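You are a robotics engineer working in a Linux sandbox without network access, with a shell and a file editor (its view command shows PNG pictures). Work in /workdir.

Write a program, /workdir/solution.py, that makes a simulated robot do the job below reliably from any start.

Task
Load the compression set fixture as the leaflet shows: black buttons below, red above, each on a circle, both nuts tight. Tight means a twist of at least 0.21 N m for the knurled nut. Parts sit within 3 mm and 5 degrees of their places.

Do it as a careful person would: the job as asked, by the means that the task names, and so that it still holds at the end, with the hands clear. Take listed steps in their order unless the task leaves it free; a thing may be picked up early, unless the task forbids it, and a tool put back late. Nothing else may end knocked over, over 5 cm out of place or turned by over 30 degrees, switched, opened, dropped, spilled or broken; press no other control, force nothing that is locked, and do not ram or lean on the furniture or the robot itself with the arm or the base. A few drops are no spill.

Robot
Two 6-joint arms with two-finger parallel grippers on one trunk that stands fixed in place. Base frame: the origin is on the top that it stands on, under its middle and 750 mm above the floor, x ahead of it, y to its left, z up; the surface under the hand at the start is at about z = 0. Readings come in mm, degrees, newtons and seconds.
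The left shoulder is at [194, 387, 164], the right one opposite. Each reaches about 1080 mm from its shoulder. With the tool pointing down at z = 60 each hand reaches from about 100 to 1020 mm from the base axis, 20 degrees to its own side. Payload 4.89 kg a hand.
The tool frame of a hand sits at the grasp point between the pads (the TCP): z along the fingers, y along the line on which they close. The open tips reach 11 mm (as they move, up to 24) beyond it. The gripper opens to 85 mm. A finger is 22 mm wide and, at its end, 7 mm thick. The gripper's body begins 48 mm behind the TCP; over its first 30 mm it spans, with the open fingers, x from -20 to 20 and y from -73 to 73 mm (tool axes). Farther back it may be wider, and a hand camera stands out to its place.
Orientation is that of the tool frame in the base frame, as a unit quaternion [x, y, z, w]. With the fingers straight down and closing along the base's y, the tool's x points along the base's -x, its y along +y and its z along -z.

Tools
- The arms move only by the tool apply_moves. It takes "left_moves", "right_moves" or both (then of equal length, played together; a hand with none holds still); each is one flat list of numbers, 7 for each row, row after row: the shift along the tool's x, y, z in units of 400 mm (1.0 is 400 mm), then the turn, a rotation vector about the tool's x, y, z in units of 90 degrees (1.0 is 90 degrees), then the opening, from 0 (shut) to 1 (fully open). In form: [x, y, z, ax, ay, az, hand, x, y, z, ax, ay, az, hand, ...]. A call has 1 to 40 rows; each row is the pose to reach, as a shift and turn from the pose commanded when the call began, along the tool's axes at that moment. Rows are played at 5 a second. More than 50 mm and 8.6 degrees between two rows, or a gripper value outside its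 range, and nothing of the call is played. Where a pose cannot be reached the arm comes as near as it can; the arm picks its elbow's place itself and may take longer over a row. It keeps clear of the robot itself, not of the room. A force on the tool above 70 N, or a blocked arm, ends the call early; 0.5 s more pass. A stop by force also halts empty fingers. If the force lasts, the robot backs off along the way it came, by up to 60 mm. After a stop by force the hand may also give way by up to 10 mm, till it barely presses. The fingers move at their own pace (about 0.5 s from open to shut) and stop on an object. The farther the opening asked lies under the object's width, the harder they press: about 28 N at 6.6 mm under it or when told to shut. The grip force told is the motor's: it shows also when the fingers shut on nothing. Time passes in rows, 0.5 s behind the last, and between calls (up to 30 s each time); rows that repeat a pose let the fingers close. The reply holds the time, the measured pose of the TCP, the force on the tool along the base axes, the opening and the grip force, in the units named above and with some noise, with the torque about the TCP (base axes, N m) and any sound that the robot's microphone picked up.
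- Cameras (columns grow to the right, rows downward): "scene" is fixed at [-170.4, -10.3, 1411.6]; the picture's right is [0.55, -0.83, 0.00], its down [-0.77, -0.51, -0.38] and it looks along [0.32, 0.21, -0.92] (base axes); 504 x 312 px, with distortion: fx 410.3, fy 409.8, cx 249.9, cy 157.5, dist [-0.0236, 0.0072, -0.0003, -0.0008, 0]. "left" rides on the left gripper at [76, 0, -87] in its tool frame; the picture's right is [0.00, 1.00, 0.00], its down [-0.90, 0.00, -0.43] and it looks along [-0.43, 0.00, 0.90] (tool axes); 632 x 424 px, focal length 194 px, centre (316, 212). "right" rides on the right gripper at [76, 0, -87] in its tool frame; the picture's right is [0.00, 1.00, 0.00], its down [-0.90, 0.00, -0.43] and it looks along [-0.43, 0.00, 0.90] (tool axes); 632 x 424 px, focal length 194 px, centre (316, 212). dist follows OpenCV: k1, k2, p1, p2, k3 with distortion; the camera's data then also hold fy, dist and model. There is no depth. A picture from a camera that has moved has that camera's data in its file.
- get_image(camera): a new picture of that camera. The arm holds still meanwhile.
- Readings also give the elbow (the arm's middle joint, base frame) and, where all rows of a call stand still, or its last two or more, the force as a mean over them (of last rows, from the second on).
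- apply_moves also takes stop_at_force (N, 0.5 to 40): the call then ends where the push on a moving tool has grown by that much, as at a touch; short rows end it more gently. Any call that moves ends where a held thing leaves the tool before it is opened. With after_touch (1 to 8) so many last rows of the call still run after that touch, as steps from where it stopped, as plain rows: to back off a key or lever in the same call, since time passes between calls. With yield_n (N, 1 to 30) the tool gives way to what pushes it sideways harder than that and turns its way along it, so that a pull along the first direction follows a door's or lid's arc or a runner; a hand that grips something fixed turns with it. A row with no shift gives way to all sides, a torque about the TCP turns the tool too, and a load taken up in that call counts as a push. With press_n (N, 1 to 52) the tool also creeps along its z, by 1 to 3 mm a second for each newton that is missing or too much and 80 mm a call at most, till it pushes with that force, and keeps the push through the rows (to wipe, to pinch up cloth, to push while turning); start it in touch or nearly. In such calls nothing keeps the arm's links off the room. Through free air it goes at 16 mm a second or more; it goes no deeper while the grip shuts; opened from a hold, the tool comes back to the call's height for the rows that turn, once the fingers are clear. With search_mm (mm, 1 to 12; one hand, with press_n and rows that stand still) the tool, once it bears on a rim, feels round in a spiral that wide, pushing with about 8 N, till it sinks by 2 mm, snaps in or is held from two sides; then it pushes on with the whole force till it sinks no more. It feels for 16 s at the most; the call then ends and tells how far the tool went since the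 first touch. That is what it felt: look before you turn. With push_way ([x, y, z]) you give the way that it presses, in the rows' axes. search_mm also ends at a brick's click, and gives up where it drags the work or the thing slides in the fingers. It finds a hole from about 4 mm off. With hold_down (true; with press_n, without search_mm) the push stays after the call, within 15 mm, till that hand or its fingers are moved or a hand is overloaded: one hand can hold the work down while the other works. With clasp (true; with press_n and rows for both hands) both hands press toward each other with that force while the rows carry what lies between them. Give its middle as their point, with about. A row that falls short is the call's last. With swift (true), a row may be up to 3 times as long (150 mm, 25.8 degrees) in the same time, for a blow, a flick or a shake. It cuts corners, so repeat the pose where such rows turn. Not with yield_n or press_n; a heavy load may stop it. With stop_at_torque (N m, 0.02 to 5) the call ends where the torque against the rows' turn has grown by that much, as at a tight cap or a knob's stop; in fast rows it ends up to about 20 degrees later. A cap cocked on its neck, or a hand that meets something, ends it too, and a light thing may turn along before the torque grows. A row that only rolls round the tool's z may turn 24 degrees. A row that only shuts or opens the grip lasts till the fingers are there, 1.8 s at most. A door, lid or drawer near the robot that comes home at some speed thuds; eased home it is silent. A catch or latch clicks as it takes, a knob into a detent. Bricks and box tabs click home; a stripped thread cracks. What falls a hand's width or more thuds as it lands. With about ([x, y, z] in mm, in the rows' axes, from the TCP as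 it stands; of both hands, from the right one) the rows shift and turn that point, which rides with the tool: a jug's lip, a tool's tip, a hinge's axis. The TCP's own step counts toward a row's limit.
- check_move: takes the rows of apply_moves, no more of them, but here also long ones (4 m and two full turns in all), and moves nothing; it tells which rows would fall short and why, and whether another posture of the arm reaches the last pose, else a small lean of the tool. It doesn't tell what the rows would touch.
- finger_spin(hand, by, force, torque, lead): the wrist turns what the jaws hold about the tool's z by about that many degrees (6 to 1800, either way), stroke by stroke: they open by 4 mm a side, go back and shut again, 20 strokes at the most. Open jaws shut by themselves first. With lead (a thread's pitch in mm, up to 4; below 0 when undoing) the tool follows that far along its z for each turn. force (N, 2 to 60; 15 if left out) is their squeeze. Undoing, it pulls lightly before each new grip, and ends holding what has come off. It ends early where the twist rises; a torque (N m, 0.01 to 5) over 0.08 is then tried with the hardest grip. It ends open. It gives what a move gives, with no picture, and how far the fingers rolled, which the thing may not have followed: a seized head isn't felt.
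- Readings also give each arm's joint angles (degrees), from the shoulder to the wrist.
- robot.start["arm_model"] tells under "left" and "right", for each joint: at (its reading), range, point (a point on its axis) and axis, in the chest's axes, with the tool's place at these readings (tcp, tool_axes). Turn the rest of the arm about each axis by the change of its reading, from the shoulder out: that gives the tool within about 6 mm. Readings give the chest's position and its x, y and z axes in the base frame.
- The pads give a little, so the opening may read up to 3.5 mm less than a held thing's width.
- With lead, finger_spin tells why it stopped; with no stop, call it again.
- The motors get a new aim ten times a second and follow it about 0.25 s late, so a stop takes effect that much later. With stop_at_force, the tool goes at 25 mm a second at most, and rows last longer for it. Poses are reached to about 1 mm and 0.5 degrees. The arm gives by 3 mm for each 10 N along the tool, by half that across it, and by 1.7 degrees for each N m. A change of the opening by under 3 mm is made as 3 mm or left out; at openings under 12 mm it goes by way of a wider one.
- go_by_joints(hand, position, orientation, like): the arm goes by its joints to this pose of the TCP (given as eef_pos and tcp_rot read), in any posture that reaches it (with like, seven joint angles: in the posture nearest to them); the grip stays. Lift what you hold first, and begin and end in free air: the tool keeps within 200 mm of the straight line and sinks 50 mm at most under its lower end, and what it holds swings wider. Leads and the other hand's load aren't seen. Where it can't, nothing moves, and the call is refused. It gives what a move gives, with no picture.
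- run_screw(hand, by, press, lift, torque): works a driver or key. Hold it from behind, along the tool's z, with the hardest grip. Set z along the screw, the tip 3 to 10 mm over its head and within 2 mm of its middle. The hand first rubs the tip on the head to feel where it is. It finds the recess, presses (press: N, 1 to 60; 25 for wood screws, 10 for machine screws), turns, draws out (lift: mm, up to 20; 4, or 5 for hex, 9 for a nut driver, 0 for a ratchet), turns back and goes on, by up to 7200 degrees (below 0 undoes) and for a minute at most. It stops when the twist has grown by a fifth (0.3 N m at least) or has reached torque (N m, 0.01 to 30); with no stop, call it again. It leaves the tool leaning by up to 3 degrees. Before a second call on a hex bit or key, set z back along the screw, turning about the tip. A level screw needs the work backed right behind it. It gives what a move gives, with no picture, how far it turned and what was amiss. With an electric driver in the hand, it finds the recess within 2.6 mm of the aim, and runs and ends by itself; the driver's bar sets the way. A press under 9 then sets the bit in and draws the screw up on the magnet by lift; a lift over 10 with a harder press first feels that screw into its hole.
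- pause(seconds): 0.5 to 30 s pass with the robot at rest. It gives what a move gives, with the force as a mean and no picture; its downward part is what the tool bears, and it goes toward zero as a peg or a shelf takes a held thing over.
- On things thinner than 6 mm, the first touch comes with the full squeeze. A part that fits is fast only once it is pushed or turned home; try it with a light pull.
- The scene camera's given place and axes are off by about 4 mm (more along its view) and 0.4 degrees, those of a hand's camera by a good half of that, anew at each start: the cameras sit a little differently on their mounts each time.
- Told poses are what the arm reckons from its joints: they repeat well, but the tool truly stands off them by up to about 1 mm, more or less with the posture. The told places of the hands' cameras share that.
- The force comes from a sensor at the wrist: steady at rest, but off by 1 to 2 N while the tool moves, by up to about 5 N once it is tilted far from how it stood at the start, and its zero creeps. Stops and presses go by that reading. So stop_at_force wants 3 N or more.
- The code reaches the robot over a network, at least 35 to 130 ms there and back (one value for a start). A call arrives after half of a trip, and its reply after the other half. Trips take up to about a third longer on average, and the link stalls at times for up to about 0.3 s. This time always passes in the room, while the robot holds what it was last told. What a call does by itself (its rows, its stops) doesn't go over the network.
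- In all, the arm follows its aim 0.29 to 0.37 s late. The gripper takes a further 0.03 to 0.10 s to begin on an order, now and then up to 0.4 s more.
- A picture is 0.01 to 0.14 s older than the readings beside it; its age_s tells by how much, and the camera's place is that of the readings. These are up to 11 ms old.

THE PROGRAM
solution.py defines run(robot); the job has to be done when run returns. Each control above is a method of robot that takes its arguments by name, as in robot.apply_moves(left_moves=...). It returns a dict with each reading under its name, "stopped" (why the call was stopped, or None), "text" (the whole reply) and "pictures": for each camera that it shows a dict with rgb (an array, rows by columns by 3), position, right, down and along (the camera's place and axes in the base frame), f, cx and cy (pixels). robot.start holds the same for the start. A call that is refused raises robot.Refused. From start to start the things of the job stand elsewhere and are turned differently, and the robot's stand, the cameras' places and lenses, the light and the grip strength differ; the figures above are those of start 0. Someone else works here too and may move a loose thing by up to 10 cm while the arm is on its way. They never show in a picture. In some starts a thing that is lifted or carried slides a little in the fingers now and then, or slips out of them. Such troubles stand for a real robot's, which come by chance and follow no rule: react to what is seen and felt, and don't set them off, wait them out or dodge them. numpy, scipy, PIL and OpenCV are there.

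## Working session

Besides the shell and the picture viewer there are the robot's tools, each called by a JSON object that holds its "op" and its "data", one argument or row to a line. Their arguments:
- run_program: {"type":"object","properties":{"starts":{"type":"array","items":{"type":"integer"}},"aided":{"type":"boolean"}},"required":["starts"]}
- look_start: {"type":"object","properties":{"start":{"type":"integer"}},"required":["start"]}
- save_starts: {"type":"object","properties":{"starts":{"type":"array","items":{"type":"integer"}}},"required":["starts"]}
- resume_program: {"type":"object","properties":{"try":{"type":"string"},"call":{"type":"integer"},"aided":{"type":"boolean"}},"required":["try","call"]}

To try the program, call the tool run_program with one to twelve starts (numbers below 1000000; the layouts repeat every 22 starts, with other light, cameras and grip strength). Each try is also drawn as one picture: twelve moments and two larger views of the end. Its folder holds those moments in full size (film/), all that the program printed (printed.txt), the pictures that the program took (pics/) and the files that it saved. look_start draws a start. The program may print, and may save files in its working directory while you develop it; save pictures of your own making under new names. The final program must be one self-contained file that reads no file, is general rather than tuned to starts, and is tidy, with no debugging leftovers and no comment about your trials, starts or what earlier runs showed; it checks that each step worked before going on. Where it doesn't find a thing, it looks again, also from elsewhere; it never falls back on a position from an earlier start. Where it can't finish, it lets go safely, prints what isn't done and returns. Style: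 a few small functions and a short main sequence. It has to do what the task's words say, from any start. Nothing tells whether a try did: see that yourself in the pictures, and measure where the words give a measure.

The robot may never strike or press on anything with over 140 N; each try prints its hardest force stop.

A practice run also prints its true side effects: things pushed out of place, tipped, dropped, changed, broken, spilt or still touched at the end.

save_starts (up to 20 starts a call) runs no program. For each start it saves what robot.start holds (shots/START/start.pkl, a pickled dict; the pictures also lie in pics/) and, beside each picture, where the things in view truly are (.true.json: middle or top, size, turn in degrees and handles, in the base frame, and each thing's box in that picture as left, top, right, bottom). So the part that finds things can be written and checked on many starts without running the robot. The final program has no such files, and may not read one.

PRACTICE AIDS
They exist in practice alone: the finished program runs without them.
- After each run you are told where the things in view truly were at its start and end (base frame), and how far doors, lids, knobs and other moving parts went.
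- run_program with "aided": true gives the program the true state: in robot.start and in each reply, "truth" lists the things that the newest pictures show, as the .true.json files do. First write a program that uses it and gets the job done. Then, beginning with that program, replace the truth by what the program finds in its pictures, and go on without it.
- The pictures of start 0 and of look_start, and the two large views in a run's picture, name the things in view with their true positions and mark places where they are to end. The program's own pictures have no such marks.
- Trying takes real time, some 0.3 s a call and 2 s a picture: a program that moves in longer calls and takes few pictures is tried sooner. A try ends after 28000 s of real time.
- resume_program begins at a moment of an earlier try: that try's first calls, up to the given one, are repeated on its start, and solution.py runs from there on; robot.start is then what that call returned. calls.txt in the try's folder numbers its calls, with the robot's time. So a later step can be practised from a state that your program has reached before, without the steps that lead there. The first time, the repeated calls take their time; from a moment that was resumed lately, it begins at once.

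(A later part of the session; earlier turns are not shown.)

```bash
cd /workdir && cat src/a_vision.py
```

```text
"""Loads the compression set fixture: rings, black buttons, platen, rings, red buttons, platen, nuts.

Lengths are in mm and angles in degrees, in the base frame unless a comment says otherwise.
"""
from dataclasses import dataclass

import cv2
import numpy as np
from scipy import ndimage
from scipy.spatial.transform import Rotation

# ---------------------------------------------------------------- the kit

# Tubes and shells belong to the neighbouring kit; they are known so as not to pass for rings and nuts.
WIDTH = {"ring": 24.0, "black": 29.0, "red": 29.0, "nut": 32.0, "platen": 50.0, "base": 80.0,
         "stud": 10.0, "rest": 96.0, "tube": 19.0, "shell": 36.0}
HEIGHT = {"ring": 9.4, "black": 12.5, "red": 12.5, "nut": 18.0, "platen": 8.0, "base": 17.0,
          "stud": 68.0, "rest": 14.0, "tube": 24.0, "shell": 24.0}
LENGTH = {"platen": 188.0, "base": 200.0, "rest": 112.0}
CIRCLES, CIRCLE_RADIUS = (-40.0, 0.0, 40.0), 16.15
STUDS = (-76.0, 76.0)
LEAFLET_WIDTH, LEAFLET_DEPTH, LEAFLET_HEIGHT, LEAFLET_SLOPE = 420.0, 193.0, 265.0, 63.0
UP = np.array([0.0, 0.0, 1.0])


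@dataclass(eq=False)
class Thing:
    """A part, given by the middle of its underside; a leaflet, by the middle of its front edge."""
    kind: str
    foot: np.ndarray
    yaw: float = 0.0
    score: float = 1.0
    tilt: float = 0.0

    @property
    def top(self):
        return self.foot + HEIGHT[self.kind] * UP


def direction(yaw):
    a = np.radians(yaw)
    return np.stack([np.cos(a), np.sin(a), 0 * a], -1)


def bearing(v):
    return np.degrees(np.arctan2(v[..., 1], v[..., 0]))


def wrap(angle, period=360):
    return (angle + period / 2) % period - period / 2


def flat(v):
    return np.hypot(v[..., 0], v[..., 1])


def turn(rotvec):
    return Rotation.from_rotvec(rotvec, degrees=True).as_matrix()


# ---------------------------------------------------------------- pictures

class View:
    """A hand camera's picture; mount is the camera's correction (shift, turn) in its own axes.

    The camera's place is reckoned from the TCP, so that what it sees shares the arm's own error.
    """
    FINGER_ROW, FROM_TCP = 228, np.array([0.0, -31.2, -111.2])

    def __init__(self, picture, tcp, opening, mount):
        self.picture, self.tcp, self.opening = picture, tcp, opening
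        self.remount(mount)
        r, g, b = np.moveaxis(picture["rgb"].astype(np.float32) + 12, -1, 0)
        table = [np.median(c[:self.FINGER_ROW]) for c in (r, g, r / g, g / b)]
        self.grey = (r + g + b) / (3 * table[1])
        self.yellow = np.log(g / b / table[3])
        redness = np.log(r / g / table[2])
        dark = np.clip(1.6 * (0.85 - r / table[0]), 0, 1) * np.clip(2 - 5 * np.maximum(redness, self.yellow), 0, 1)
        brass = np.clip(2.2 * self.yellow, 0, 1) * np.clip(2.5 - 6 * redness, 0, 1)
        self.likeness = {"black": dark, "nut": dark, "shell": dark, "ring": brass, "tube": brass,
                         "red": np.clip(1.4 * redness, 0, 1)}

    def remount(self, mount):
        axes = np.column_stack([self.picture[k] for k in ("right", "down", "along")])
        self.eye = self.tcp + axes @ (self.FROM_TCP + mount[:3])
        self.axes = axes @ turn(mount[3:])

    def pixels(self, points):
        q = (points - self.eye) @ self.axes
        centre = np.array([self.picture["cx"], self.picture["cy"]]) - 0.5
        return q[..., :2] / np.maximum(q[..., 2:], 1) * self.picture["f"] + centre

    def sample(self, image, points):
        uv = self.pixels(points)
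        return ndimage.map_coordinates(image, [uv[..., 1], uv[..., 0]], order=1, mode="nearest")

    def shows(self, points):
        """Whether points lie in the part of the picture that the fingers leave free."""
        u, v = np.moveaxis(self.pixels(points), -1, 0)
        side = abs(u - self.picture["cx"])
        free = self.FINGER_ROW + 0.55 * np.maximum(side - 100, 0) + 90 * (side < 0.75 * self.opening - 8)
        return (side < self.picture["cx"] - 2) & (v > 1) & (v < free)

    def grid(self, z, step):
        """A level grid of points under the camera."""
        span = np.arange(-1.3, 1.3, step / (self.eye[2] - z)) * (self.eye[2] - z)
        x, y = np.meshgrid(self.eye[0] + span, self.eye[1] + span, indexing="ij")
        return np.stack([x, y, np.full_like(x, z)], -1)

    def pixel_size(self, point):
        return np.linalg.norm(point - self.eye) / self.picture["f"]


def peaks(score, size, least):
    found = np.argwhere((score == ndimage.maximum_filter(score, size)) & (score > least))
    return sorted(map(tuple, found), key=lambda at: -score[at])


def trace(view, image, points, normals, reach, line=False, axis=UP):
    """Looks along the normals for a falling edge or a dark line.

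    Gives each offset, its contrast, and how the offset changes with a shift of its point.
    """
    steps = np.linspace(-reach, reach, 41)
    pitch, pixel = steps[1] - steps[0], view.pixel_size(points.mean(0))
    profile = view.sample(image, points[:, None] + steps[:, None] * normals[:, None])
    sigma = 0.7 * pixel / pitch
    response = ndimage.gaussian_filter1d(profile - profile.mean(1, keepdims=True), sigma,
                                         order=2 if line else 1, mode="nearest")
    response *= sigma ** 2 / profile.mean(1, keepdims=True) if line else -sigma
    best = response[:, 1:-1].argmax(1) + 1
    low, mid, high = (response[np.arange(len(best)), best + k] for k in (-1, 0, 1))
    offset = steps[best] + pitch * np.clip(0.5 * (high - low) / np.maximum(2 * mid - low - high, 1e-9), -1, 1)
    slope = np.cross(np.cross(axis, normals), points - view.eye)
    return offset, mid, slope / np.sum(slope * normals, 1, keepdims=True)


def robust_solve(rows, values, spread, noise, prior=0.0):
    """Least squares that ignores outliers; the unknowns are expected within spread of prior."""
    x = np.zeros(rows.shape[1])
    stiffness = (noise / np.asarray(spread, float)) ** 2
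    for scale in (8, 4, 2, 1, 1, 1):
        weighted = rows.T / (1 + ((rows @ x - values) / (scale * noise)) ** 2) ** 2
        x = np.linalg.solve(weighted @ rows + np.diag(stiffness), weighted @ values + stiffness * prior)
    return x, np.abs(rows @ x - values)


def merge(things, distance):
    """Joins sightings of the same thing: the best one gives the place, and their scores add up."""
    joined = []
    for thing in sorted(things, key=lambda t: -t.score):
        twin = next((t for t in joined if t.kind == thing.kind and flat(t.foot - thing.foot) < distance), None)
        if twin:
            twin.score += thing.score
        else:
            joined.append(thing)
    return [t for t in joined if not any(o.score > t.score and flat(o.foot - t.foot) < distance for o in joined)]


# ---------------------------------------------------------------- round parts

def fit_round(view, kind, foot):
    """Fits the outline of an upright part near foot; gives None unless it looks like its kind."""
    normals = direction(np.arange(0, 360, 7.5))
    pixel = view.pixel_size(foot)
    radius = WIDTH[kind] / 2 - 0.4 * pixel  # the bright table bleeds over an edge
    for reach in (8, 4, 1.5 + 1.5 * pixel):
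        points = foot + radius * normals
        points[:, 2] += HEIGHT[kind] * (np.sum((points - view.eye) * normals, 1) > 0)
        offset, contrast, _ = trace(view, view.likeness[kind], points, normals, reach)
        seen = (contrast > 0.025) & view.shows(points)
        x, miss = robust_solve(np.c_[normals[:, :2], np.ones(len(normals))][seen], offset[seen], [9, 9, 0.3], 0.5)
        foot = foot + [x[0], x[1], 0]
    support = np.sum(miss < 0.4 + 0.4 * pixel) / len(normals)
    thing = Thing(kind, foot, score=(support - 0.5) / pixel / (1 + x[2] ** 2))
    if support > 0.68 and abs(x[2]) < 0.6 + 0.25 * pixel and face_matches(view, thing):
        return thing
    return None


def face_matches(view, thing):
    """Buttons carry white lettering; nuts and rings have a bore in a broad face."""
    def face(image, radii):
        return view.sample(image, thing.top + np.array(radii)[:, None, None] * direction(np.arange(0, 360, 15)))

    rim = np.array([0.7, 0.8]) * WIDTH[thing.kind] / 2
    lettering = np.percentile(face(view.grey, [2, 4, 6, 8]), 85) - np.median(face(view.grey, rim))
    filled = np.percentile(face(view.likeness[thing.kind], rim), 30)
    if thing.kind == "black":
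        return filled > 0.3 and lettering > 0.3
    if thing.kind == "nut":
        return filled > 0.3 and lettering < 0.3
    return filled > 0.15


def find_rounds(view, z=0.0):
    """All buttons, rings and nuts that the picture shows standing at height z."""
    step, found = 2.0, []
    grid = view.grid(z + 7, step)
    shown = view.shows(grid)
    for kind, image in view.likeness.items():
        plan, sigma = view.sample(image, grid), WIDTH[kind] / 3.5 / step
        blob = ndimage.gaussian_filter(plan, sigma) - ndimage.gaussian_filter(plan, 1.6 * sigma)
        for at in peaks(blob * shown, 7, 0.03 if kind == "ring" else 0.08)[:30]:
            found.append(fit_round(view, kind, grid[at] - 7 * UP))
    return merge([t for t in found if t], 12)


# ---------------------------------------------------------------- base and platens

def trace_circles(view, middle, axes, reach):
    """Measures the three printed circles against a plate's pose: points, offsets, slopes."""
    normals = np.tile(direction(np.arange(0, 360, 6)), (3, 1)) @ axes.T
    points = middle + np.repeat(CIRCLES, 60)[:, None] * axes[:, 0] + CIRCLE_RADIUS * normals
    offset, contrast, slope = trace(view, view.grey, points, normals, reach, line=True, axis=axes[:, 2])
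    seen = contrast > 0.008
    return points[seen], offset[seen], slope[seen]


def rigid_rows(points, slope, pivot):
    return np.c_[slope, np.radians(np.cross(points - pivot, slope))]


def fit_circles(view, middle, axes, lift=0.01, lean=0.001, reaches=(3.5, 2.5, 2.5)):
    """Refines a plate's pose; lift and lean are how freely it may rise and tilt. Also gives the share seen."""
    for reach in reaches:
        points, offset, slope = trace_circles(view, middle, axes, reach)
        x, miss = robust_solve(rigid_rows(points, slope, middle), offset, [5, 5, lift, lean, lean, 5], 0.3)
        middle, axes = middle + x[:3], turn(x[3:]) @ axes
    return middle, axes, np.sum(miss < 0.45 * view.pixel_size(middle)) / 180


def side_contrast(view, middle, axes, kind):
    """How clearly a plate's two long edges show where they would be for that kind."""
    along = middle + np.linspace(-90, 90, 37)[:, None] * axes[:, 0]
    total = 0
    for side in (-axes[:, 1], axes[:, 1]):
        inner, outer = (along + (WIDTH[kind] / 2 + d) * side for d in (-2, 2))
        total += np.median(sum(abs(view.sample(i, inner) - view.sample(i, outer)) for i in (view.grey, view.yellow)))
    return total


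def find_plates(view, z=20.0):
    """The bare base and platens with their tops near height z, by their rows of three circles."""
    grid = view.grid(z, 1.0)
    plan = np.log(view.sample(view.grey, grid))
    lines = np.clip(cv2.morphologyEx(cv2.GaussianBlur(plan, (0, 0), 0.7), cv2.MORPH_BLACKHAT, np.ones((6, 6))), 0, 0.1)
    gap = np.abs(np.hypot(*np.mgrid[-22:23, -22:23]) - CIRCLE_RADIUS)
    on, off = gap < 1.2, (gap > 3) & (gap < 5.5)
    score = cv2.filter2D(lines, -1, on / on.sum() - off / off.sum()) * view.shows(grid)
    centres = np.array([grid[at] for at in peaks(score, 21, 0.02)[:30]]).reshape(-1, 3)
    found = []
    for i, j in np.argwhere(np.triu(np.abs(flat(centres[:, None] - centres) - 2 * CIRCLES[2]) < 5)):
        middle, axes = (centres[i] + centres[j]) / 2, turn(bearing(centres[j] - centres[i]) * UP)
        middle, axes, support = fit_circles(view, middle, axes, lift=5)
        if support > 0.7:
            kind = max(("base", "platen"), key=lambda k: side_contrast(view, middle, axes, k))
            found.append(Thing(kind, middle - HEIGHT[kind] * UP, bearing(axes[:, 0]), support / view.pixel_size(middle)))
    return merge(found, 25)


def base_outline(base):
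    """Points along the edge of the base's top, and the outward normals there."""
    half, axes = np.array([LENGTH["base"], WIDTH["base"]]) / 2, turn(base.yaw * UP)
    long_edge = [(x, half[1], 0, 0, 1, 0) for x in np.arange(4 - half[0], half[0], 4)]
    end = [(half[0], y, 0, 1, 0, 0) for y in np.arange(4 - half[1], half[1] - 2, 2)]
    edges = np.vstack([long_edge, end, -np.array(long_edge), -np.array(end)])
    return base.top + edges[:, :3] @ axes.T, edges[:, 3:] @ axes.T


def fit_base(view, base, in_sight):
    """Refines the base's place by the edges where steel meets table; None unless its sides and an end show."""
    for reach in (7, 4, 2.5, 2.5):
        points, normals = base_outline(base)
        visible = view.shows(points) & in_sight(points)
        offset, contrast, slope = trace(view, -view.yellow, points, normals, reach)
        seen = visible & (contrast > 0.006)
        x, miss = robust_solve(rigid_rows(points, slope, base.top)[seen][:, [0, 1, 5]], offset[seen], [5, 5, 3], 0.35)
        base = Thing("base", base.foot + [x[0], x[1], 0], base.yaw + x[2])
    matched = normals[seen][miss < 1.0] @ turn(base.yaw * UP)
    ends, left, right = np.sum(abs(matched[:, 0]) > 0.5), np.sum(matched[:, 1] > 0.5), np.sum(matched[:, 1] < -0.5)
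    base.score = len(matched) / max(visible.sum(), 1)
    return base if base.score > 0.6 and min(ends, left + right) > 11 else None


def adjust_camera(views, plate):
    """Solves for the camera's mount and a plate's place together, from pictures at several yaws."""
    mount, middle, yaw = np.zeros(6), plate.top, plate.yaw
    for reach in (7, 5, 3, 2.5, 2.5):
        rows, offsets = [], []
        for view in views:
            view.remount(mount)
            points, offset, slope = trace_circles(view, middle, turn(yaw * UP), reach)
            camera = -rigid_rows(points, slope, view.eye) @ np.kron(np.eye(2), view.axes)
            rows.append(np.c_[camera, rigid_rows(points, slope, middle)[:, [0, 1, 5]]])
            offsets.append(offset)
        x, miss = robust_solve(np.vstack(rows), np.hstack(offsets), [0.7] * 3 + [0.1] * 3 + [9] * 3, 0.3,
                               np.r_[-mount, 0, 0, 0])
        mount, middle, yaw = mount + x[:6], middle + [x[6], x[7], 0], yaw + x[8]
    found = Thing(plate.kind, middle - HEIGHT[plate.kind] * UP, yaw)
    return (mount, found) if np.sum(miss < 0.45) > 90 * len(views) else None


# ---------------------------------------------------------------- the table

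TABLE_STEP = 3.0
TABLE = np.stack(np.meshgrid(np.arange(0, 660, TABLE_STEP), np.arange(-600, 900, TABLE_STEP), [0.0],
                             indexing="ij"), -1)[:, :, 0]


def find_leaflets(views):
    """The standing leaflets, by the long straight edge where the yellowish table meets white card."""
    votes, count = 0, 0
    for view in views:
        near, far = TABLE - [7, 0, 0], TABLE + [4, 0, 0]
        paler = view.sample(view.yellow, near) - view.sample(view.yellow, far)
        plain = (view.sample(view.grey, far) > 0.5) & (view.sample(view.yellow, near) < 0.2)
        shown = view.shows(far) & view.shows(near)
        votes, count = votes + shown * (np.clip(paler / 0.06, -1, 1) * plain - 0.4), count + shown
    edge = (votes / np.maximum(count, 1)).astype(np.float32)
    yaws = np.arange(-20, 20.1, 1.0)
    offsets = np.moveaxis(np.mgrid[-30:31, -75:76, 0:1], 0, -1)[:, :, 0] * TABLE_STEP
    scores = []
    for yaw in yaws:
        line = np.exp(-(offsets @ direction(yaw) / 4) ** 2) * (abs(offsets @ direction(yaw + 90)) < LEAFLET_WIDTH / 2)
        scores.append(cv2.filter2D(edge, -1, line / line.sum(), borderType=cv2.BORDER_CONSTANT))
    best, which = np.max(scores, 0), np.argmax(scores, 0)
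    found = merge([Thing("leaflet", TABLE[at], yaws[which[at]], best[at]) for at in peaks(best, 31, 0.17)], 300)
    return [align_sides(views, leaflet) for leaflet in found]


def align_sides(views, leaflet):
    """Shifts a leaflet along its front edge to where its two sloping sides show."""
    across, slope = direction(leaflet.yaw + 90), np.radians(LEAFLET_SLOPE)
    rising = np.cos(slope) * direction(leaflet.yaw) + np.sin(slope) * UP
    shifts, total = np.arange(-60, 60.0), 0
    for side in (-across, across):
        edge = leaflet.foot + LEAFLET_WIDTH / 2 * side + np.arange(5, 280, 8)[:, None] * rising
        edges = edge + shifts[:, None, None] * across
        for view in views:
            step = abs(view.sample(view.grey, edges + 2 * side) - view.sample(view.grey, edges - 2 * side))
            tint = view.sample(view.yellow, edges + 3 * side) - view.sample(view.yellow, edges - 3 * side)
            total += np.sum((np.minimum(step, 0.08) + np.clip(tint, -0.1, 0.1)) * view.shows(edge), 1)
    return Thing("leaflet", leaflet.foot + shifts[np.argmax(total)] * across, leaflet.yaw, leaflet.score)


def find_clutter(views, parts):
    """For each cell of the table, the distance to the nearest thing on it that is not one of parts."""
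    least = np.full(TABLE.shape[:2], 2.0)
    for view in views:
        odd = view.sample(np.max(list(view.likeness.values()), 0), TABLE + 6 * UP)
        least = np.where(view.shows(TABLE + 6 * UP) & (flat(TABLE - view.eye) < view.eye[2]), np.minimum(least, odd), least)
    taken = (least > 0.5) & (least < 2)
    for part in parts:
        taken &= flat(TABLE - part.foot) > WIDTH[part.kind] / 2 + 9
    return ndimage.distance_transform_edt(~ndimage.binary_opening(taken, np.ones((2, 2)))) * TABLE_STEP
```

```bash
cd /workdir && cat src/b_motion.py src/c_arm.py
```

```text
# ---------------------------------------------------------------- the arms' geometry

# A pose is the TCP's x, y, z and the tool's yaw, pitch and roll away from pointing straight down.
DOWN = np.diag([-1.0, 1.0, -1.0])
ARM_FOOT = {"left": np.array([60.0, 420.0, 0.0]), "right": np.array([60.0, -420.0, 0.0])}
INWARD = {"left": -1, "right": 1}
SHOULDER, UPPER_ARM, FOREARM, ARM_OFFSET, WRIST_LINK, WRIST_TO_TCP = 164, 425, 392, 134, 100, 242
FULLY_OPEN, PAD_HALF_WIDTH = 85.0, 11.0


def tool_axes(poses):
    return Rotation.from_euler("ZYX", poses[..., 3:], degrees=True).as_matrix() @ DOWN


def shifted(pose, shift):
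    return np.r_[pose[:3] + shift, pose[3:]]


def backed_off(pose, distance):
    return shifted(pose, -distance * tool_axes(pose)[:, 2])


def fingertip(opening):
    """How far the fingers reach beyond the TCP; they swing on links 57 mm long."""
    return np.sqrt(57.15 ** 2 - (opening / 2 - 5.9) ** 2) - 32.95


def posture(hand, poses):
    """For rows of poses: spheres along the arm, its heading, its wrist's roll and its slack in reach."""
    axes = tool_axes(poses)
    wrist = poses[:, :3] - WRIST_TO_TCP * axes[:, :, 2]
    out = wrist - ARM_FOOT[hand]
    heading = bearing(out) - INWARD[hand] * np.degrees(np.arcsin(np.minimum(ARM_OFFSET / flat(out), 1)))
    ahead, left = direction(heading), direction(heading + 90)
    link = np.cross(axes[:, :, 2], left)
    link /= np.linalg.norm(link, axis=1, keepdims=True)
    roll = np.degrees(np.arctan2(np.sum(link * axes[:, :, 1], 1), -np.sum(link * axes[:, :, 0], 1)))
    aside, root = INWARD[hand] * ARM_OFFSET * left, ARM_FOOT[hand] + SHOULDER * UP
    knuckle = wrist - WRIST_LINK * link - aside
    span = np.linalg.norm(knuckle - root, axis=1)
    rise = np.arctan2(knuckle[:, 2] - SHOULDER, np.sum((knuckle - root) * ahead, 1)) + np.arccos(
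        np.clip((UPPER_ARM ** 2 + span ** 2 - FOREARM ** 2) / (2 * UPPER_ARM * span), -1, 1))
    elbow = root + UPPER_ARM * (np.cos(rise)[:, None] * ahead + np.sin(rise)[:, None] * UP)
    links = [(root + aside, elbow + aside, 62, 7), (elbow, knuckle, 50, 8), (knuckle + aside, wrist, 55, 3)]
    spheres = np.concatenate([np.insert(np.linspace(a, b, n, axis=1), 3, r, 2) for a, b, r, n in links], 1)
    return spheres, heading, -roll, np.minimum(span - 160, UPPER_ARM + FOREARM - 6 - span)


def unwound(hand, pose):
    """The same pose with the yaw that the wrist's limited roll gives it."""
    _, heading, roll, _ = posture(hand, pose[None])
    return np.r_[pose[:3], heading + roll + wrap(pose[3] - heading - roll), pose[4:]]


def hand_spheres(opening):
    """The gripper and its camera as rows of x, y, z and radius, in the tool frame."""
    tip, half = fingertip(opening), opening / 2
    finger = [(x, half + 4, tip - z, 4) for x in (-7, 0, 7) for z in (4, 12, 20, 28)]
    finger += [(0, half + 14, tip - 42, 15), (0, half / 2 + 30, -48, 18), (0, half / 5 + 45, -66, 21), (0, 15, -70, 22)]
    body = [(0, 0, -100, 42), (0, 0, -140, 45), (0, 0, -190, 45), (45, 0, -120, 28), (80, 0, -95, 32)]
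    return np.vstack([finger, np.array(finger) * [1, -1, 1, 1], body])


def carried(poses, spheres):
    """Spheres of the tool frame at each of the poses."""
    centres = poses[:, None, :3] + spheres[:, :3] @ np.swapaxes(tool_axes(poses), 1, 2)
    return np.concatenate([centres, np.broadcast_to(spheres[:, 3:], centres.shape[:2] + (1,))], 2)


def straight(start, goal, step=42.0):
    change = goal - start
    count = np.ceil(max(np.linalg.norm(change[:3]) / step, np.linalg.norm(change[3:]) / 7, 1))
    return np.linspace(start, goal, int(count) + 1)[1:]


def arc(hand, start, goal):
    """A path that bends round the arm's own foot."""
    def polar(pose):
        return np.r_[bearing(pose[:3] - ARM_FOOT[hand]), flat(pose[:3] - ARM_FOOT[hand]), pose[2:]]

    a, b = polar(start), polar(goal)
    length = np.linalg.norm((b - a)[:3] * [np.radians(max(a[1], b[1])), 1, 1])
    steps = np.linspace(a, b, int(np.ceil(max(length / 42, np.linalg.norm((b - a)[3:]) / 7, 1))) + 1)[1:]
    return np.c_[(ARM_FOOT[hand] + steps[:, 1:2] * direction(steps[:, 0]))[:, :2], steps[:, 2:]]


# ---------------------------------------------------------------- obstacles

def outside(*gaps):
    """Distance to a body, from the gaps to its faces."""
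    return np.linalg.norm(np.maximum(gaps, 0), axis=0) + np.minimum(np.max(gaps, 0), 0)


def distance_to(thing, points):
    along, across, up = np.moveaxis((points - thing.foot) @ turn(thing.yaw * UP), -1, 0)
    if thing.kind == "leaflet":
        sin, cos = np.sin(np.radians(LEAFLET_SLOPE)), np.cos(np.radians(LEAFLET_SLOPE))
        slope = np.max([up * cos - along * sin, along - LEAFLET_DEPTH, up - LEAFLET_HEIGHT], 0)
        return outside(slope, abs(across) - LEAFLET_WIDTH / 2) - 8
    if thing.kind in LENGTH:
        return outside(abs(along) - LENGTH[thing.kind] / 2, abs(across) - WIDTH[thing.kind] / 2, up - HEIGHT[thing.kind])
    return outside(np.hypot(along, across) - WIDTH[thing.kind] / 2, up - HEIGHT[thing.kind])


def distance_to_trunk(points):
    """Distance to the two arms' feet and to the camera pole between them."""
    x, y, z = np.moveaxis(points, -1, 0)
    feet = np.hypot(x - 60, abs(y) - 420)
    return np.min([outside(feet - 80, z - 100), outside(feet - 60, z - 230),
                   outside(x - 66, -60 - x, abs(y) - 26, z - 78), np.hypot(x + 0.2 * z + 5, y) - 25], 0)


# ---------------------------------------------------------------- moving an arm

class Trouble(Exception):
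    """A step that cannot be done."""


class Arm:
    """One arm with its latest readings, its camera and what it holds."""

    def __init__(self, robot, hand):
        self.robot, self.hand = robot, hand
        self.opening, self.mount, self.parked = FULLY_OPEN, np.zeros(6), False
        self.held = self.held_foot = self.held_axes = None
        self.read(robot.start)

    def read(self, reply):
        self.axes = Rotation.from_quat(reply[f"{self.hand}_tcp_rot"]).as_matrix()
        angles = Rotation.from_matrix(self.axes @ DOWN).as_euler("ZYX", degrees=True)
        self.pose = unwound(self.hand, np.r_[reply[f"{self.hand}_eef_pos"], angles])
        self.gap = reply[f"{self.hand}_opening"]
        self.force = np.array(reply[f"{self.hand}_contact_force"])
        self.twist = reply[f"{self.hand}_ft_torque"][2]
        return reply

    def rows(self, path):
        turns = Rotation.from_matrix(self.axes.T @ tool_axes(path)).as_rotvec(degrees=True)
        for before, this in zip(turns, turns[1:]):
            if np.linalg.norm(this - before) > 180:
                this -= 360 * this / np.linalg.norm(this)
        shifts = (path[:, :3] - self.pose[:3]) @ self.axes
        rows = np.c_[shifts / 400, turns / 90, np.full(len(path), self.opening / FULLY_OPEN)]
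        return {f"{self.hand}_moves": rows.ravel().tolist()}

    def play(self, path, rest=2, **options):
        """Follows the path and rests at its end; tells why it was stopped, if it was."""
        path = np.vstack([path] + [path[-1]] * rest)
        for piece in np.array_split(path, -(-len(path) // 24)):
            stopped = self.read(self.robot.apply_moves(**self.rows(piece), **options))["stopped"]
            if stopped:
                return stopped
        return None

    def go(self, goal, step=42.0, **options):
        return self.play(straight(self.pose, goal, step), **options)

    def grip(self, opening):
        self.opening = opening
        self.play(self.pose[None], rest=3)

    def can_follow(self, path):
        """Asks the robot whether it reaches every pose without meeting itself."""
        some = path[np.unique(np.linspace(0, len(path) - 1, 40).round().astype(int))]
        try:
            return "fall short" not in self.robot.check_move(**self.rows(some))["text"]
        except self.robot.Refused:
            return False

    def look(self):
        picture = self.robot.get_image(camera=self.hand)["pictures"][self.hand]
        return View(picture, self.pose[:3], self.gap, self.mount)

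    def hold(self, part):
        """Notes where in the hand the part lies."""
        self.held = part
        self.held_foot, self.held_axes = (part.foot - self.pose[:3]) @ self.axes, self.axes.T @ turn(part.yaw * UP)

    def holding(self):
        return self.held is not None and -5 < self.gap - WIDTH[self.held.kind] < 2

    def spheres(self):
        if self.held is None:
            return hand_spheres(self.opening)
        length, width, height = (size.get(self.held.kind, WIDTH[self.held.kind]) for size in (LENGTH, WIDTH, HEIGHT))
        body = np.stack(np.meshgrid(np.linspace(4 - length / 2, length / 2 - 4, int(length // 12)),
                                    [4 - width / 2, 0, width / 2 - 4], [4]), -1).reshape(-1, 3)
        return np.vstack([hand_spheres(self.gap), np.insert(self.held_foot + body @ self.held_axes.T, 3, 4, 1)])
```

```bash
cd /workdir && cat src/d_job.py src/z_dev.py build.sh
```

```text
# ---------------------------------------------------------------- the workplace

# The leaflet's order: each part's kind, its place along the base and the height of its underside.
STACK = ([("ring", at, 17.0) for at in STUDS] + [("black", at, 17.0) for at in CIRCLES] + [("platen", 0.0, 29.5)]
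         + [("ring", at, 37.5) for at in STUDS] + [("red", at, 37.5) for at in CIRCLES] + [("platen", 0.0, 50.0)]
         + [("nut", at, 58.0) for at in STUDS])
PARK = {"left": (-351, 669, 430, 165, 0, 0), "right": (437, -286, 400, 0, 0, 0)}
SURVEY = {"left": [(390, 450, 220, 0), (380, 620, 220, 0), (170, 660, 220, 60)],
          "right": [(530, 80, 330, 0), (350, 20, 220, 0), (190, 60, 220, 0), (200, 240, 220, 0), (370, 290, 220, 0)]}
UPRIGHT = (0, 0)
LEANS = [UPRIGHT] + [(sign * pitch, 0) for pitch in (12, 24, 36, 48) for sign in (-1, 1)]
LOOK_DISTANCE, JAW_PLAY = 80.0, 11.0


class Workplace:
    """The two arms and all that is known to stand on the table."""

    def __init__(self, robot):
        self.arms = [Arm(robot, hand) for hand in ARM_FOOT]
        self.parts, self.loaded, self.base, self.bases = [], [], None, {}
        self.furniture = [Thing("leaflet", np.array([440.0, y, 0])) for y in (-400, 0, 400, 800)]
        self.clutter = np.full(TABLE.shape[:2], 99.0)

    def other(self, arm):
        return self.arms[arm is self.arms[0]]

    def seat(self, step, arm=None):
        kind, along, height = step
        base = self.bases.get(arm, self.base)
        return Thing(kind, base.foot + along * direction(base.yaw) + height * UP, base.yaw)

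    def obstacles(self):
        fixture = [("base", 0, 0)] + [("stud", at, 0) for at in STUDS] + self.loaded if self.base else []
        return self.parts + self.furniture + [self.seat(step) for step in fixture]

    def distance(self, points, things):
        cells = np.moveaxis(points[..., :2] - TABLE[0, 0, :2], -1, 0) / TABLE_STEP
        clutter = outside(ndimage.map_coordinates(self.clutter, cells, order=1, cval=99) - 2, points[..., 2] - 28)
        return np.min([clutter] + [distance_to(thing, points) for thing in things], 0)

    def room(self, arm, poses, spheres, things):
        """For each pose, the least gap between arm and things, the gap to the trunk, and the slack in reach."""
        links, _, roll, slack = posture(arm.hand, poses)
        hand = carried(poses, spheres)
        both = np.concatenate([links, hand], 1)
        gap = np.min(self.distance(both[..., :3], things) - both[..., 3], 1)
        trunk = np.min(distance_to_trunk(hand[..., :3]) - hand[..., 3], 1)
        shoulder = np.min(np.linalg.norm(hand[..., :3] - links[:, :1, :3], axis=2) - hand[..., 3], 1) - 62
        return gap, np.minimum(trunk, shoulder), np.where(abs(roll) < 168, slack, -1)


def routes(place, arm, goal, lowest=0):
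    """Free ways to the goal pose, best first."""
    start, things, found = arm.pose, place.obstacles(), []
    hub = ARM_FOOT[arm.hand] + {"left": [270, 10, 0], "right": [240, 540, 0]}[arm.hand]
    for height in np.maximum([125, 220, 340], lowest):
        first, last = (np.r_[p[:2], max(height, min(p[2], start[2], goal[2])), p[3:]] for p in (start, goal))
        turned_first, turned_last = np.r_[first[:3], goal[3:]], np.r_[last[:3], start[3:]]
        via = np.r_[hub[:2], first[2]]
        for middle in ([], [turned_first], [turned_last], [np.r_[via, start[3:]], np.r_[via, goal[3:]]]):
            stops = [start, first, *middle, last, goal]
            legs = [arc(arm.hand, a, b) for a, b in zip(stops, stops[1:]) if np.abs(a - b).max() > 3]
            path = np.vstack(legs + [goal])
            gap, trunk, slack = place.room(arm, np.vstack([path, (path[1:] + path[:-1]) / 2]), arm.spheres(), things)
            wound = np.abs([unwound(arm.hand, p) - p for p in path[::3]]).max() > 90
            if min(gap.min(), trunk.min(), slack.min()) > 0 and not wound:
                found.append((len(path) + 30 * np.exp(-gap.min() / 8) + 60 * np.exp(-trunk.min() / 20), path))
    return [path for _, path in sorted(found, key=lambda route: route[0])]


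def travel(place, arm, goal, onward=(), lowest=0):
    """Takes the arm to the goal, provided that it can also go onward from there."""
    for path in routes(place, arm, goal, lowest)[:2]:
        if arm.can_follow(np.vstack([path, *onward])):
            arm.parked = False
            if arm.play(path):
                raise Trouble("the arm was stopped on its way")
            return True
    return False


def park(place, arm):
    if not arm.parked:
        if not travel(place, arm, np.array(PARK[arm.hand], float), lowest=340):
            raise Trouble(f"the {arm.hand} arm cannot get out of the way")
        arm.parked = True


def view_from(place, arm, position, yaw):
    park(place, place.other(arm))
    arm.opening = FULLY_OPEN
    return arm.look() if travel(place, arm, unwound(arm.hand, np.r_[position, yaw, 0, 0])) else None


# ---------------------------------------------------------------- finding things

def survey(place):
    views = [view_from(place, arm, pose[:3], pose[3]) for arm in place.arms for pose in SURVEY[arm.hand]]
    views = [view for view in views if view]
    plates = merge([plate for view in views for plate in find_plates(view)], 25)
    place.base = next((plate for plate in plates if plate.kind == "base"), None)
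    platens = [plate for plate in plates if plate.kind == "platen"]
    for platen in platens:
        platen.foot[2] = HEIGHT["rest"]
    place.base.foot[2] = 0
    place.furniture = find_leaflets(views) + [Thing("rest", p.foot * [1, 1, 0], p.yaw) for p in platens]
    place.parts = platens
    rounds = merge([part for view in views for part in find_rounds(view)], 16)
    place.parts = platens + [part for part in rounds if on_open_table(place, part)]
    place.clutter = find_clutter(views, place.parts)


def on_open_table(place, part):
    return all(distance_to(thing, part.foot + UP) > 8 for thing in place.obstacles() if thing.kind in LENGTH)


def calibrate(place, arm):
    """Finds the camera's true mount, and the base as this arm sees it."""
    for plate in [place.base] + [part for part in place.parts if part.kind == "platen"]:
        heading = posture(arm.hand, np.r_[plate.top, 0, 0, 0][None])[1][0]
        turns = ((0, 200), (-135, 125), (-45, 125), (45, 125), (135, 125), (135, 200))
        views = [view_from(place, arm, np.r_[plate.foot[:2], z], heading + roll) for roll, z in turns]
        views = [view for view in views if view]
        result = len(views) > 2 and adjust_camera(views, plate)
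        if result:
            arm.mount = result[0]
            if plate is place.base:
                place.bases[arm] = place.base = result[1]
            return


def notice(place, view):
    """Brings the loose parts up to date with a picture; gives those that it shows."""
    seen = [part for part in find_rounds(view) if flat(part.foot - view.eye) < view.eye[2] and on_open_table(place, part)]
    place.parts = seen + [old for old in place.parts if all(flat(old.foot - new.foot) > 16 for new in seen)]
    return seen


def look_closely(place, arm, part):
    """The part as the hand's camera now shows it, or None."""
    view = arm.look()
    place.parts.remove(part)
    seen = notice(place, view)
    if part.kind != "platen":
        return next((new for new in seen if new.kind == part.kind and flat(new.foot - part.foot) < 12), None)
    middle, axes, support = fit_circles(view, part.top, turn(part.yaw * UP), reaches=(7, 5, 3, 2.5))
    if support > 0.55:
        place.parts.append(Thing("platen", middle - HEIGHT["platen"] * UP, bearing(axes[:, 0])))
        return place.parts[-1]
    return None


def search(place, kind):
    for arm in sorted(place.arms, key=lambda arm: arm.parked):
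        for pose in SURVEY[arm.hand]:
            view = view_from(place, arm, pose[:3], pose[3])
            if view and any(part.kind == kind for part in notice(place, view)):
                return
    raise Trouble(f"no {kind} was found")


# ---------------------------------------------------------------- picking and placing

def grasp_pose(part, yaw, lean):
    """The pose at which the shut fingers hold the part where it stands, with their tips just clear of the ground."""
    pose = np.r_[part.foot, yaw, lean]
    axes, pitch = tool_axes(pose), np.radians(lean[0])
    above = -5.0 if part.kind == "platen" and part.foot[2] > 7 else 1.5
    end = above + PAD_HALF_WIDTH * abs(np.sin(pitch))
    towards_corner = np.clip(15 * pitch, -8, 8) * np.cos(pitch) * direction(yaw)
    return shifted(pose, end * UP - towards_corner - fingertip(WIDTH[part.kind] - 2) * axes[:, 2])


def stances(place, arm, part, leans):
    """Costs and poses at which the arm could hold the part where it stands, best first."""
    yaws = part.yaw + np.arange(0, 360, 180 if part.kind == "platen" else 15)
    poses = np.array([grasp_pose(part, yaw, lean) for lean in leans for yaw in yaws])
    above = [np.array([backed_off(pose, back) for pose in poses]) for back in (0, 15, 35, LOOK_DISTANCE)]
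    things = [t for t in place.obstacles() if t is not part and (t.kind == "leaflet" or t.top[2] > part.foot[2] + 1)]
    gap, trunk, slack = np.min([place.room(arm, p, hand_spheres(WIDTH[part.kind] + JAW_PLAY), things) for p in above], 0)
    roll = posture(arm.hand, poses)[2]
    cost = (np.abs(poses[:, 4:]).sum(1) / 6 + 8 * np.exp(-gap / 4) + 10 * np.exp(-trunk / 20)
            + 3 * np.exp(-slack / 10) + (roll / 130) ** 2)
    free = np.flatnonzero((gap > 1) & (trunk > 0) & (slack > 0))
    return [(cost[i], unwound(arm.hand, poses[i])) for i in free[np.argsort(cost[free])]]


def hover(place, arm, poses):
    """Takes the arm to a look's distance before the first of the poses that it can reach."""
    park(place, place.other(arm))
    for pose in poses[:30]:
        start = backed_off(pose, LOOK_DISTANCE)
        if travel(place, arm, start, onward=[straight(start, pose, 20)]):
            return pose
    return None


def pick(place, arm, part, pose):
    """From its hover, the hand grips the part and lifts it."""
    part = look_closely(place, arm, part)
    if part is None:
        return False
    yaw = pose[3] + wrap(part.yaw - pose[3], 180) if part.kind == "platen" else pose[3]
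    pose = grasp_pose(part, yaw, pose[4:])
    arm.go(backed_off(pose, 26))
    blocked = arm.go(pose, step=5, stop_at_force=8)
    if not blocked:
        arm.grip(WIDTH[part.kind] - 8)
        arm.hold(part)
        arm.look()
    if not arm.holding():
        release(arm, part)
    arm.go(backed_off(pose, LOOK_DISTANCE))
    if arm.holding():
        place.parts.remove(part)
        return True
    release(arm, part)
    arm.look()
    return False


def release(arm, part):
    arm.grip(WIDTH[part.kind] + JAW_PLAY)
    arm.held = None


def pose_for(arm, seat, pose):
    """The pose near the given one that brings the held part to the seat."""
    if seat.kind == "platen":
        pose = pose + np.eye(6)[3] * wrap(seat.yaw - bearing((tool_axes(pose) @ arm.held_axes)[:, 0]), 180)
    return np.r_[seat.foot - tool_axes(pose) @ arm.held_foot, pose[3:]]


def thread_on(arm, pose):
    """Lowers the held part over the stud's end, pecking round about where it does not go on at once."""
    for offset in [0 * UP, 0 * UP, *(1.5 * direction(np.arange(0, 360, 60))), *(3 * direction(np.arange(0, 360, 40)))]:
        aim = shifted(pose, offset)
        arm.go(shifted(aim, 2 * UP))
        for _ in range(2):
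            arm.go(shifted(aim, -6 * UP), step=1, stop_at_force=5)
            if not -4 < arm.pose[2] - aim[2] < -0.8:
                break
        if arm.pose[2] < aim[2] - 3:
            return aim
    raise Trouble("a part does not go on its stud")


def put(place, arm, seat, pose):
    """From its hover, the hand lowers the part onto the seat and lets go."""
    arm.look()
    if seat.kind == "platen" and seat.foot[2] > 7:
        here = arm.pose
        for side in (-90, 90):
            if travel(place, arm, unwound(arm.hand, here + np.eye(6)[3] * side)):
                arm.look()
                break
        travel(place, arm, here)
    pose = pose_for(arm, seat, pose)
    on_stud = seat.kind in ("ring", "nut", "platen") and seat.foot[2] > 7
    arm.go(shifted(pose, (HEIGHT["stud"] - seat.foot[2] + 8 if on_stud else 12) * UP))
    arm.look()
    if seat.kind == "nut" and on_stud:
        raise Trouble("at the nut")
    if on_stud:
        pose = np.r_[thread_on(arm, shifted(pose, (HEIGHT["stud"] - seat.foot[2]) * UP))[:2], pose[2:]]
    for _ in range(3):
        if not arm.go(shifted(pose, 3 * UP), step=4, rest=0, stop_at_force=6):
            break
    arm.go(shifted(pose, -2 * UP), step=1, stop_at_force=4)
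    release(arm, seat)
    arm.go(backed_off(pose, LOOK_DISTANCE))
    arm.look()


def set_aside(place, arm):
    """Puts the held part on a free spot of the table that both arms reach."""
    kind, spots = arm.held.kind, TABLE[::5, ::5].reshape(-1, 3)
    spots = spots[(flat(spots - ARM_FOOT["left"]) > 275) & (flat(spots - ARM_FOOT["right"]) < 880)
                  & (abs(spots[:, 0] - 290) < 140) & (spots[:, 1] > -40)]
    options = []
    for yaw in range(0, 180, 15) if kind == "platen" else [0]:
        spine = np.linspace(-1, 1, 9)[:, None, None] * direction(yaw) * (LENGTH.get(kind, WIDTH[kind]) - WIDTH[kind] / 2) / 2
        free = place.distance(spots + spine + UP, place.obstacles()).min(0) - WIDTH[kind] / 2
        options += [Thing(kind, spot, yaw, room) for spot, room in zip(spots, free) if room > 12]
    options.sort(key=lambda spot: flat(spot.foot - arm.pose[:3]) / 20 - min(spot.score, 45))
    lean = np.round(arm.pose[4:] / 12) * 12
    for spot in options[:60]:
        if stances(place, place.other(arm), spot, [UPRIGHT]):
            pose = hover(place, arm, [pose_for(arm, spot, p) for _, p in stances(place, arm, spot, [lean])[:3]])
            if pose is not None:
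                put(place, arm, spot, pose)
                place.parts.append(spot)
                return
    raise Trouble("there is no free spot to hand a part over")


def choices(place, arm, part, step, barred):
    """The arm's ways to grip the part, best first; those that it cannot carry to the seat come last."""
    ways = []
    for lean in LEANS:
        fit = (arm, lean) not in barred and (part.kind != "nut" or lean == UPRIGHT)
        onward = fit and stances(place, arm, place.seat(step, arm), [lean])
        extra = (onward[0][0] if onward else 30) + 4 * arm.parked
        ways += [(cost + extra, pose) for cost, pose in stances(place, arm, part, [lean])[:8]]
    return sorted(ways, key=lambda way: way[0])


def load(place, step):
    """Brings one part to its seat, by way of the table where one grip will not do."""
    barred = set()
    for _ in range(8):
        if not any(part.kind == step[0] for part in place.parts):
            search(place, step[0])
        parts = [part for part in place.parts if part.kind == step[0]]
        plans = [(choices(place, arm, part, step, barred), arm, part) for arm in place.arms for part in parts]
        for ways, arm, part in sorted((p for p in plans if p[0]), key=lambda plan: plan[0][0][0]):
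            park(place, place.other(arm))
            arm.opening = WIDTH[part.kind] + JAW_PLAY
            pose = hover(place, arm, [pose for _, pose in ways])
            if pose is not None:
                break
        else:
            raise Trouble(f"no {step[0]} can be reached")
        if not pick(place, arm, part, pose):
            continue
        lean, seat = tuple(pose[4:]), place.seat(step, arm)
        fit = (arm, lean) not in barred and (part.kind != "nut" or lean == UPRIGHT)
        pose = hover(place, arm, [pose_for(arm, seat, p) for _, p in stances(place, arm, seat, [lean])]) if fit else None
        if pose is None:
            barred.add((arm, lean))
            set_aside(place, arm)
            continue
        put(place, arm, seat, pose)
        place.loaded.append(step)
        return
    raise Trouble(f"a {step[0]} could not be seated")


def run(robot):
    place = Workplace(robot)
    try:
        survey(place)
        for arm in place.arms[::-1]:
            calibrate(place, arm)
        for step in STACK:
            load(place, step)
    except Trouble as trouble:
        print("Not finished:", trouble)


# ================= development harness (not part of the final program) =================
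import pickle as _pk, time as _tm, traceback as _tb, functools as _ft
np.set_printoptions(suppress=True, precision=2, linewidth=220)
TRACED = 'survey calibrate adjust_camera load pick put hover park set_aside look_closely search thread_on'.split()
_L = []; _P = []; _depth = [0]
def _say(*a):
    _L.append('  ' * _depth[0] + ' '.join(str(x) for x in a))
def _fmt(x):
    if isinstance(x, Thing): return f"{x.kind}{x.foot.round(2)}y{x.yaw:.1f}"
    if isinstance(x, Arm): return x.hand
    if isinstance(x, (Workplace, View)): return ''
    if isinstance(x, np.ndarray): return str(x.round(2)) if x.size <= 9 else f'arr{x.shape}'
    if isinstance(x, (list, tuple)): return '(' + ','.join(_fmt(y) for y in x) + ')' if len(x) < 5 else f'list{len(x)}'
    if isinstance(x, float): return f'{x:.2f}'
    return str(x)
_stack = []
def _trace(name):
    if name not in globals(): return
    f = globals()[name]
    @_ft.wraps(f)
    def g(*a, **k):
        n = len(_L); _say('>', name, *[_fmt(x) for x in a]); _depth[0] += 1; _stack.append((name, [_pk.loads(_pk.dumps(x.__dict__)) if isinstance(x, Thing) else x if isinstance(x,(tuple,str,np.ndarray)) else None for x in a]))
        try: r = f(*a, **k)
        finally: _depth[0] -= 1; _stack.pop()
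        if len(_L) == n + 1:
            if name == 'park': _L.pop()
            else: _L[-1] += ' -> ' + _fmt(r)
        else: _say('<', name, _fmt(r))
        return r
    globals()[name] = g
for _n in TRACED: _trace(_n)
class _Spy:
    def __init__(s, r): s.r = r; s.start = r.start; s.Refused = r.Refused; s.n = 0; s.t = r.start['time']; s.place = None; s.last = dict(r.start)
    def __getattr__(s, name):
        def call(**k):
            s.n += 1
            try: o = getattr(s.r, name)(**k)
            except s.Refused as e:
                _say(f'#{s.n}', name, 'REFUSED', e); raise
            h = k.get('hand') or k.get('camera') or ('left' if 'left_moves' in k else 'right')
            opt = {a: b for a, b in k.items() if not a.endswith('_moves')}
            if name == 'get_image':
                arm = [a for a in s.place.arms if a.hand == h][0]; p = dict(o['pictures'][h]); p['rgb'] = cv2.imencode('.png', p['rgb'])[1]
                _P.append(dict(n=s.n, hand=h, pic=p, truth=o.get('truth'), pose=arm.pose, gap=arm.gap, mount=arm.mount, stack=list(_stack), loaded=len(s.place.loaded),
                               held=arm.held and (arm.held.kind, arm.held_foot, arm.held_axes), base=s.place.base and dict(s.place.bases.get(arm, s.place.base).__dict__)))
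                _say(f'#{s.n} pic', len(_P) - 1)
            elif name == 'check_move':
                if 'short' in o['text']: _say(f'#{s.n} check', o['text'][:20], o['text'][o['text'].find('(row'):][:90])
            else:
                s.t = o['time']; e = Rotation.from_matrix(Rotation.from_quat(o[h + '_tcp_rot']).as_matrix() @ DOWN).as_euler('ZYX', degrees=True)
                _say(f'#{s.n} t{s.t:.0f}', name if name != 'apply_moves' else f"{h[0]}{len(k[h + '_moves']) // 7}", opt or '', o[h + '_eef_pos'], e.round(1), 'F', o[h + '_contact_force'], 'T', o[h + '_ft_torque'], 'w', o[h + '_opening'], o[h + '_grip_force'], 
                     *[l.replace('; the commanded pose is now the measured one','').replace('the force on the tool changed by as much as was asked','force') for l in o['text'].split('\n') if not l.startswith(('time', 'left_', 'right_', 'chest', 'left j', 'right j')) and l.strip()])
            return o
        return call
_run = run; _init = Workplace.__init__
def run(robot):
    spy = _Spy(robot); t0 = _tm.time()
    def init(self, r): _init(self, r); spy.place = self
    Workplace.__init__ = init
    try: _run(spy)
    except Exception: _say(_tb.format_exc()); print(_tb.format_exc()[-600:])
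    finally:
        print(f'loaded {len(spy.place.loaded)} sim {spy.t:.0f}s calls {spy.n} pics {len(_P)} real {_tm.time() - t0:.0f}s')
        open('log.txt', 'w').write('\n'.join(_L) + '\n'); _pk.dump(_P, open('pics.pkl', 'wb'))
#!/bin/sh
# ./build.sh dev  -> with logging harness;  ./build.sh -> final
cd /workdir; cat src/a_vision.py src/b_motion.py src/c_arm.py src/d_job.py > core.py
cp core.py solution.py; [ "$1" = dev ] && cat src/z_dev.py >> solution.py
python3 -c "import solution" && wc -l solution.py
```

```bash
cd /workdir && cat rp.py sm.py t10.py t8.py t6.py exp_head.py ds.py; ls runs/009_start21 runs/009_start21/film; cat runs/009_start21/printed.txt | tail -30
```

```text
import pickle,cv2,sys,glob,numpy as np
from mont import mont
def pics(run):
    d=glob.glob(f'runs/*{run}*' if 'start' not in run else f'runs/{run}')[0]
    P=pickle.load(open(d+'/pics.pkl','rb'))
    for p in P: p['pic']['rgb']=cv2.imdecode(p['pic']['rgb'],1)
    return P
if __name__=='__main__':
    # rp.py RUN crop|full cols scale idx...
    P=pics(sys.argv[1]); ims=[]
    for i in map(int,sys.argv[5:]):
        im=P[i]['pic']['rgb'][...,::-1]
        im=(im[140:320,216:416] if sys.argv[2]=='crop' else im).copy()
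        cv2.putText(im,str(i),(3,12),0,0.4,(0,0,255)); ims.append(im)
    mont(ims,'v/a.png',int(sys.argv[3]),float(sys.argv[4]))
def recal(run):
    """pictures of a run with mount/base redone by the present code; p['view'], p['B']"""
    import core
    P=pics(run); M={};B={}
    for h in('left','right'):
        C=[p for p in P if p['hand']==h and 'calibrate' in [n for n,_ in p['stack']]]
        r=C and core.adjust_camera([core.View(p['pic'],p['pose'][:3],p['gap'],np.zeros(6)) for p in C],core.Thing(**C[0]['base']))
        M[h],B[h]=r if r else (np.zeros(6),None)
    for p in P:
        p['mount']=M[p['hand']]; p['B']=B[p['hand']]; p['names']=[n for n,_ in p['stack']]
    return P
def view(p):
    import core
    return core.View(p['pic'],p['pose'][:3],p['gap'],p['mount'])
import sys,re,glob
# one line per event of note
for d in sorted(glob.glob(f'runs/{sys.argv[1]}*'),key=lambda d:int(d.split('start')[1])):
    print('==',d); L=open(d+'/log.txt').read().split('\n'); cur=''
    for i,l in enumerate(L):
        s=l.strip()
        if s.startswith('> load'): cur=s[8:]
        if any(k in s for k in('left the tool','< pick False','> search','> set_aside','REFUSED','look_closely None','passed its limit','blocked','sound','hover None','Traceback')): print('  ',cur,i+1,s[:30],'..',s[-70:] if len(s)>60 else s[30:])
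        if s.startswith('> thread_on'): n=0
        if s.startswith('#') and 'n' in dir(): n+=1
        if s.startswith('< thread_on') and n>2: print('  ',cur,i+1,'thread calls',n)
    print('   checks failed',sum(' check ' in l for l in L))
from core import *
from rp import *
import sys
np.set_printoptions(suppress=True,precision=2,linewidth=200)
def sight(view,things):
    def f(points):
        rays=points+np.linspace(0.02,0.7,30)[:,None,None]*(view.eye-points)
        return np.min([distance_to(t,rays) for t in things],axis=(0,1))>2.5
    return f
for s in sys.argv[1:]:
    P=recal(f'009_start{s}'); print('==',s)
    for i,p in enumerate(P):
        if 'calibrate' in p['names'] and i%2 or p['names'][-1]=='put' and p['held'] and p['pose'][2]>115:
            v=view(p); b=p['B']
            st=[Thing(k,b.foot+a*direction(b.yaw)+z*UP,b.yaw) for k,a,z in [('stud',-76,0),('stud',76,0)]+STACK[:p['loaded']]]
            if p['held']:
                A=tool_axes(p['pose']); st.append(Thing(p['held'][0],p['pose'][:3]+A@p['held'][1],bearing((A@p['held'][2])[:,0])))
            r=fit_base(v,Thing('base',b.foot+[1,-1,0],b.yaw+.5),sight(v,st))
            e=r and (r.foot-b.foot)@turn(b.yaw*UP)
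            print(i,p['hand'][0],p['loaded'],p['held'] and p['held'][0],round(wrap(p['pose'][3]-b.yaw)),r and f'{e[0]:.2f} {e[1]:.2f} {r.yaw-b.yaw:.2f} s{r.score:.2f}',end=' | ')
    print()
from core import *
from rp import *
np.set_printoptions(suppress=True,precision=2,linewidth=200)
ims=[]
for s in (0,2,10,16,21):
    P=recal(f'009_start{s}'); print(s)
    for i,p in enumerate(P):
        if p['held'] and p['held'][0]=='platen':
            v=view(p); A=tool_axes(p['pose']); m=p['pose'][:3]+A@p['held'][1]; a=A@p['held'][2]; m=m+8*a[:,2]
            m2,a2,sup=fit_circles(v,m,a,lift=5,lean=5,reaches=(7,5,3,2.5,2.5))
            print('  ',i,p['hand'],p['names'][-1],p['pose'][2:5].round(),(m2-p['pose'][:3])@A,Rotation.from_matrix(A.T@a2@a.T@A).as_rotvec(degrees=True),round(sup,2),p['gap'])
            if s==10: ims.append(p['pic']['rgb'][:,116:516,::-1].copy())
mont(ims,'v/a.png',4,0.9)
from core import *
from rp import pics
from mont import mont
import sys
np.set_printoptions(suppress=True,precision=2,linewidth=200)
def overlay(p,S=6,box=(276,356,180,280)):
    v=View(p['pic'],p['gap'],p['mount']); b=Thing(**p['base'])
    im=cv2.resize(p['pic']['rgb'][box[2]:box[3],box[0]:box[1],::-1],None,fx=S,fy=S,interpolation=cv2.INTER_CUBIC)
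    def dots(X,c):
        for u in (v.pixels(X)-[box[0],box[2]]+.5)*S-.5: cv2.circle(im,tuple(np.round(u).astype(int).tolist()),1,c,-1)
    ring=direction(np.arange(0,360,10))
    for at in STUDS:
        for z in (17,68): dots(b.foot+at*direction(b.yaw)+z*UP+5*ring,(0,0,255))
    if p['held']:
        k,f,a=p['held']; F=p['pose'][:3]+tool_axes(p['pose'])@f
        for z,r in((0,WIDTH[k]/2),(HEIGHT[k],WIDTH[k]/2),(HEIGHT[k],5.5)): dots(F+z*UP+r*ring,(0,255,0))
        print(k,f)
    return im
if __name__=='__main__':
    ims=[]
    for s,ids in (('10',(21,22,23,31,32)),('21',(22,23,28))):
        P=pics('009_start'+s); ims+=[overlay(P[i],4) for i in ids]
    mont(ims,'v/a.png',4)

np.set_printoptions(suppress=True, precision=2, linewidth=220)
def show(tag, arm, o=None):
    extra = [l for l in (o['text'].split('\n') if o else []) if not l.startswith(('time', 'left_', 'right_', 'chest','left j','right j')) and l.strip()]
    print(tag, o and o['time'], arm.pose.round(1), arm.force, 'tw', arm.twist, 'w', arm.gap, *extra)
def raw(tag, arm, path, **k):
    o = arm.read(arm.robot.apply_moves(**arm.rows(np.array(path)), **k)); show(tag, arm, o); return o
import pickle,numpy as np,glob
def survey(s): return pickle.load(open(f'runs/00{5 if s<11 else 6}_start{s}/data.pkl','rb'))
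def truth(s):
    seen={}
    for d in survey(s):
        for t in d['truth']: seen[(t['name'],tuple(t['centre']))]=t
    return list(seen.values())
runs/009_start21:
calls.txt
film
film.png
log.txt
pics
pics.pkl
printed.txt
solution.py

runs/009_start21/film:
00_0s.png
01_29s.png
02_57s.png
03_88s.png
04_118s.png
05_149s.png
06_200s.png
07_252s.png
08_317s.png
09_395s.png
10_489s.png
11_575s.png
Not finished: at the nut
loaded 12 sim 575s calls 368 pics 86 real 738s
```

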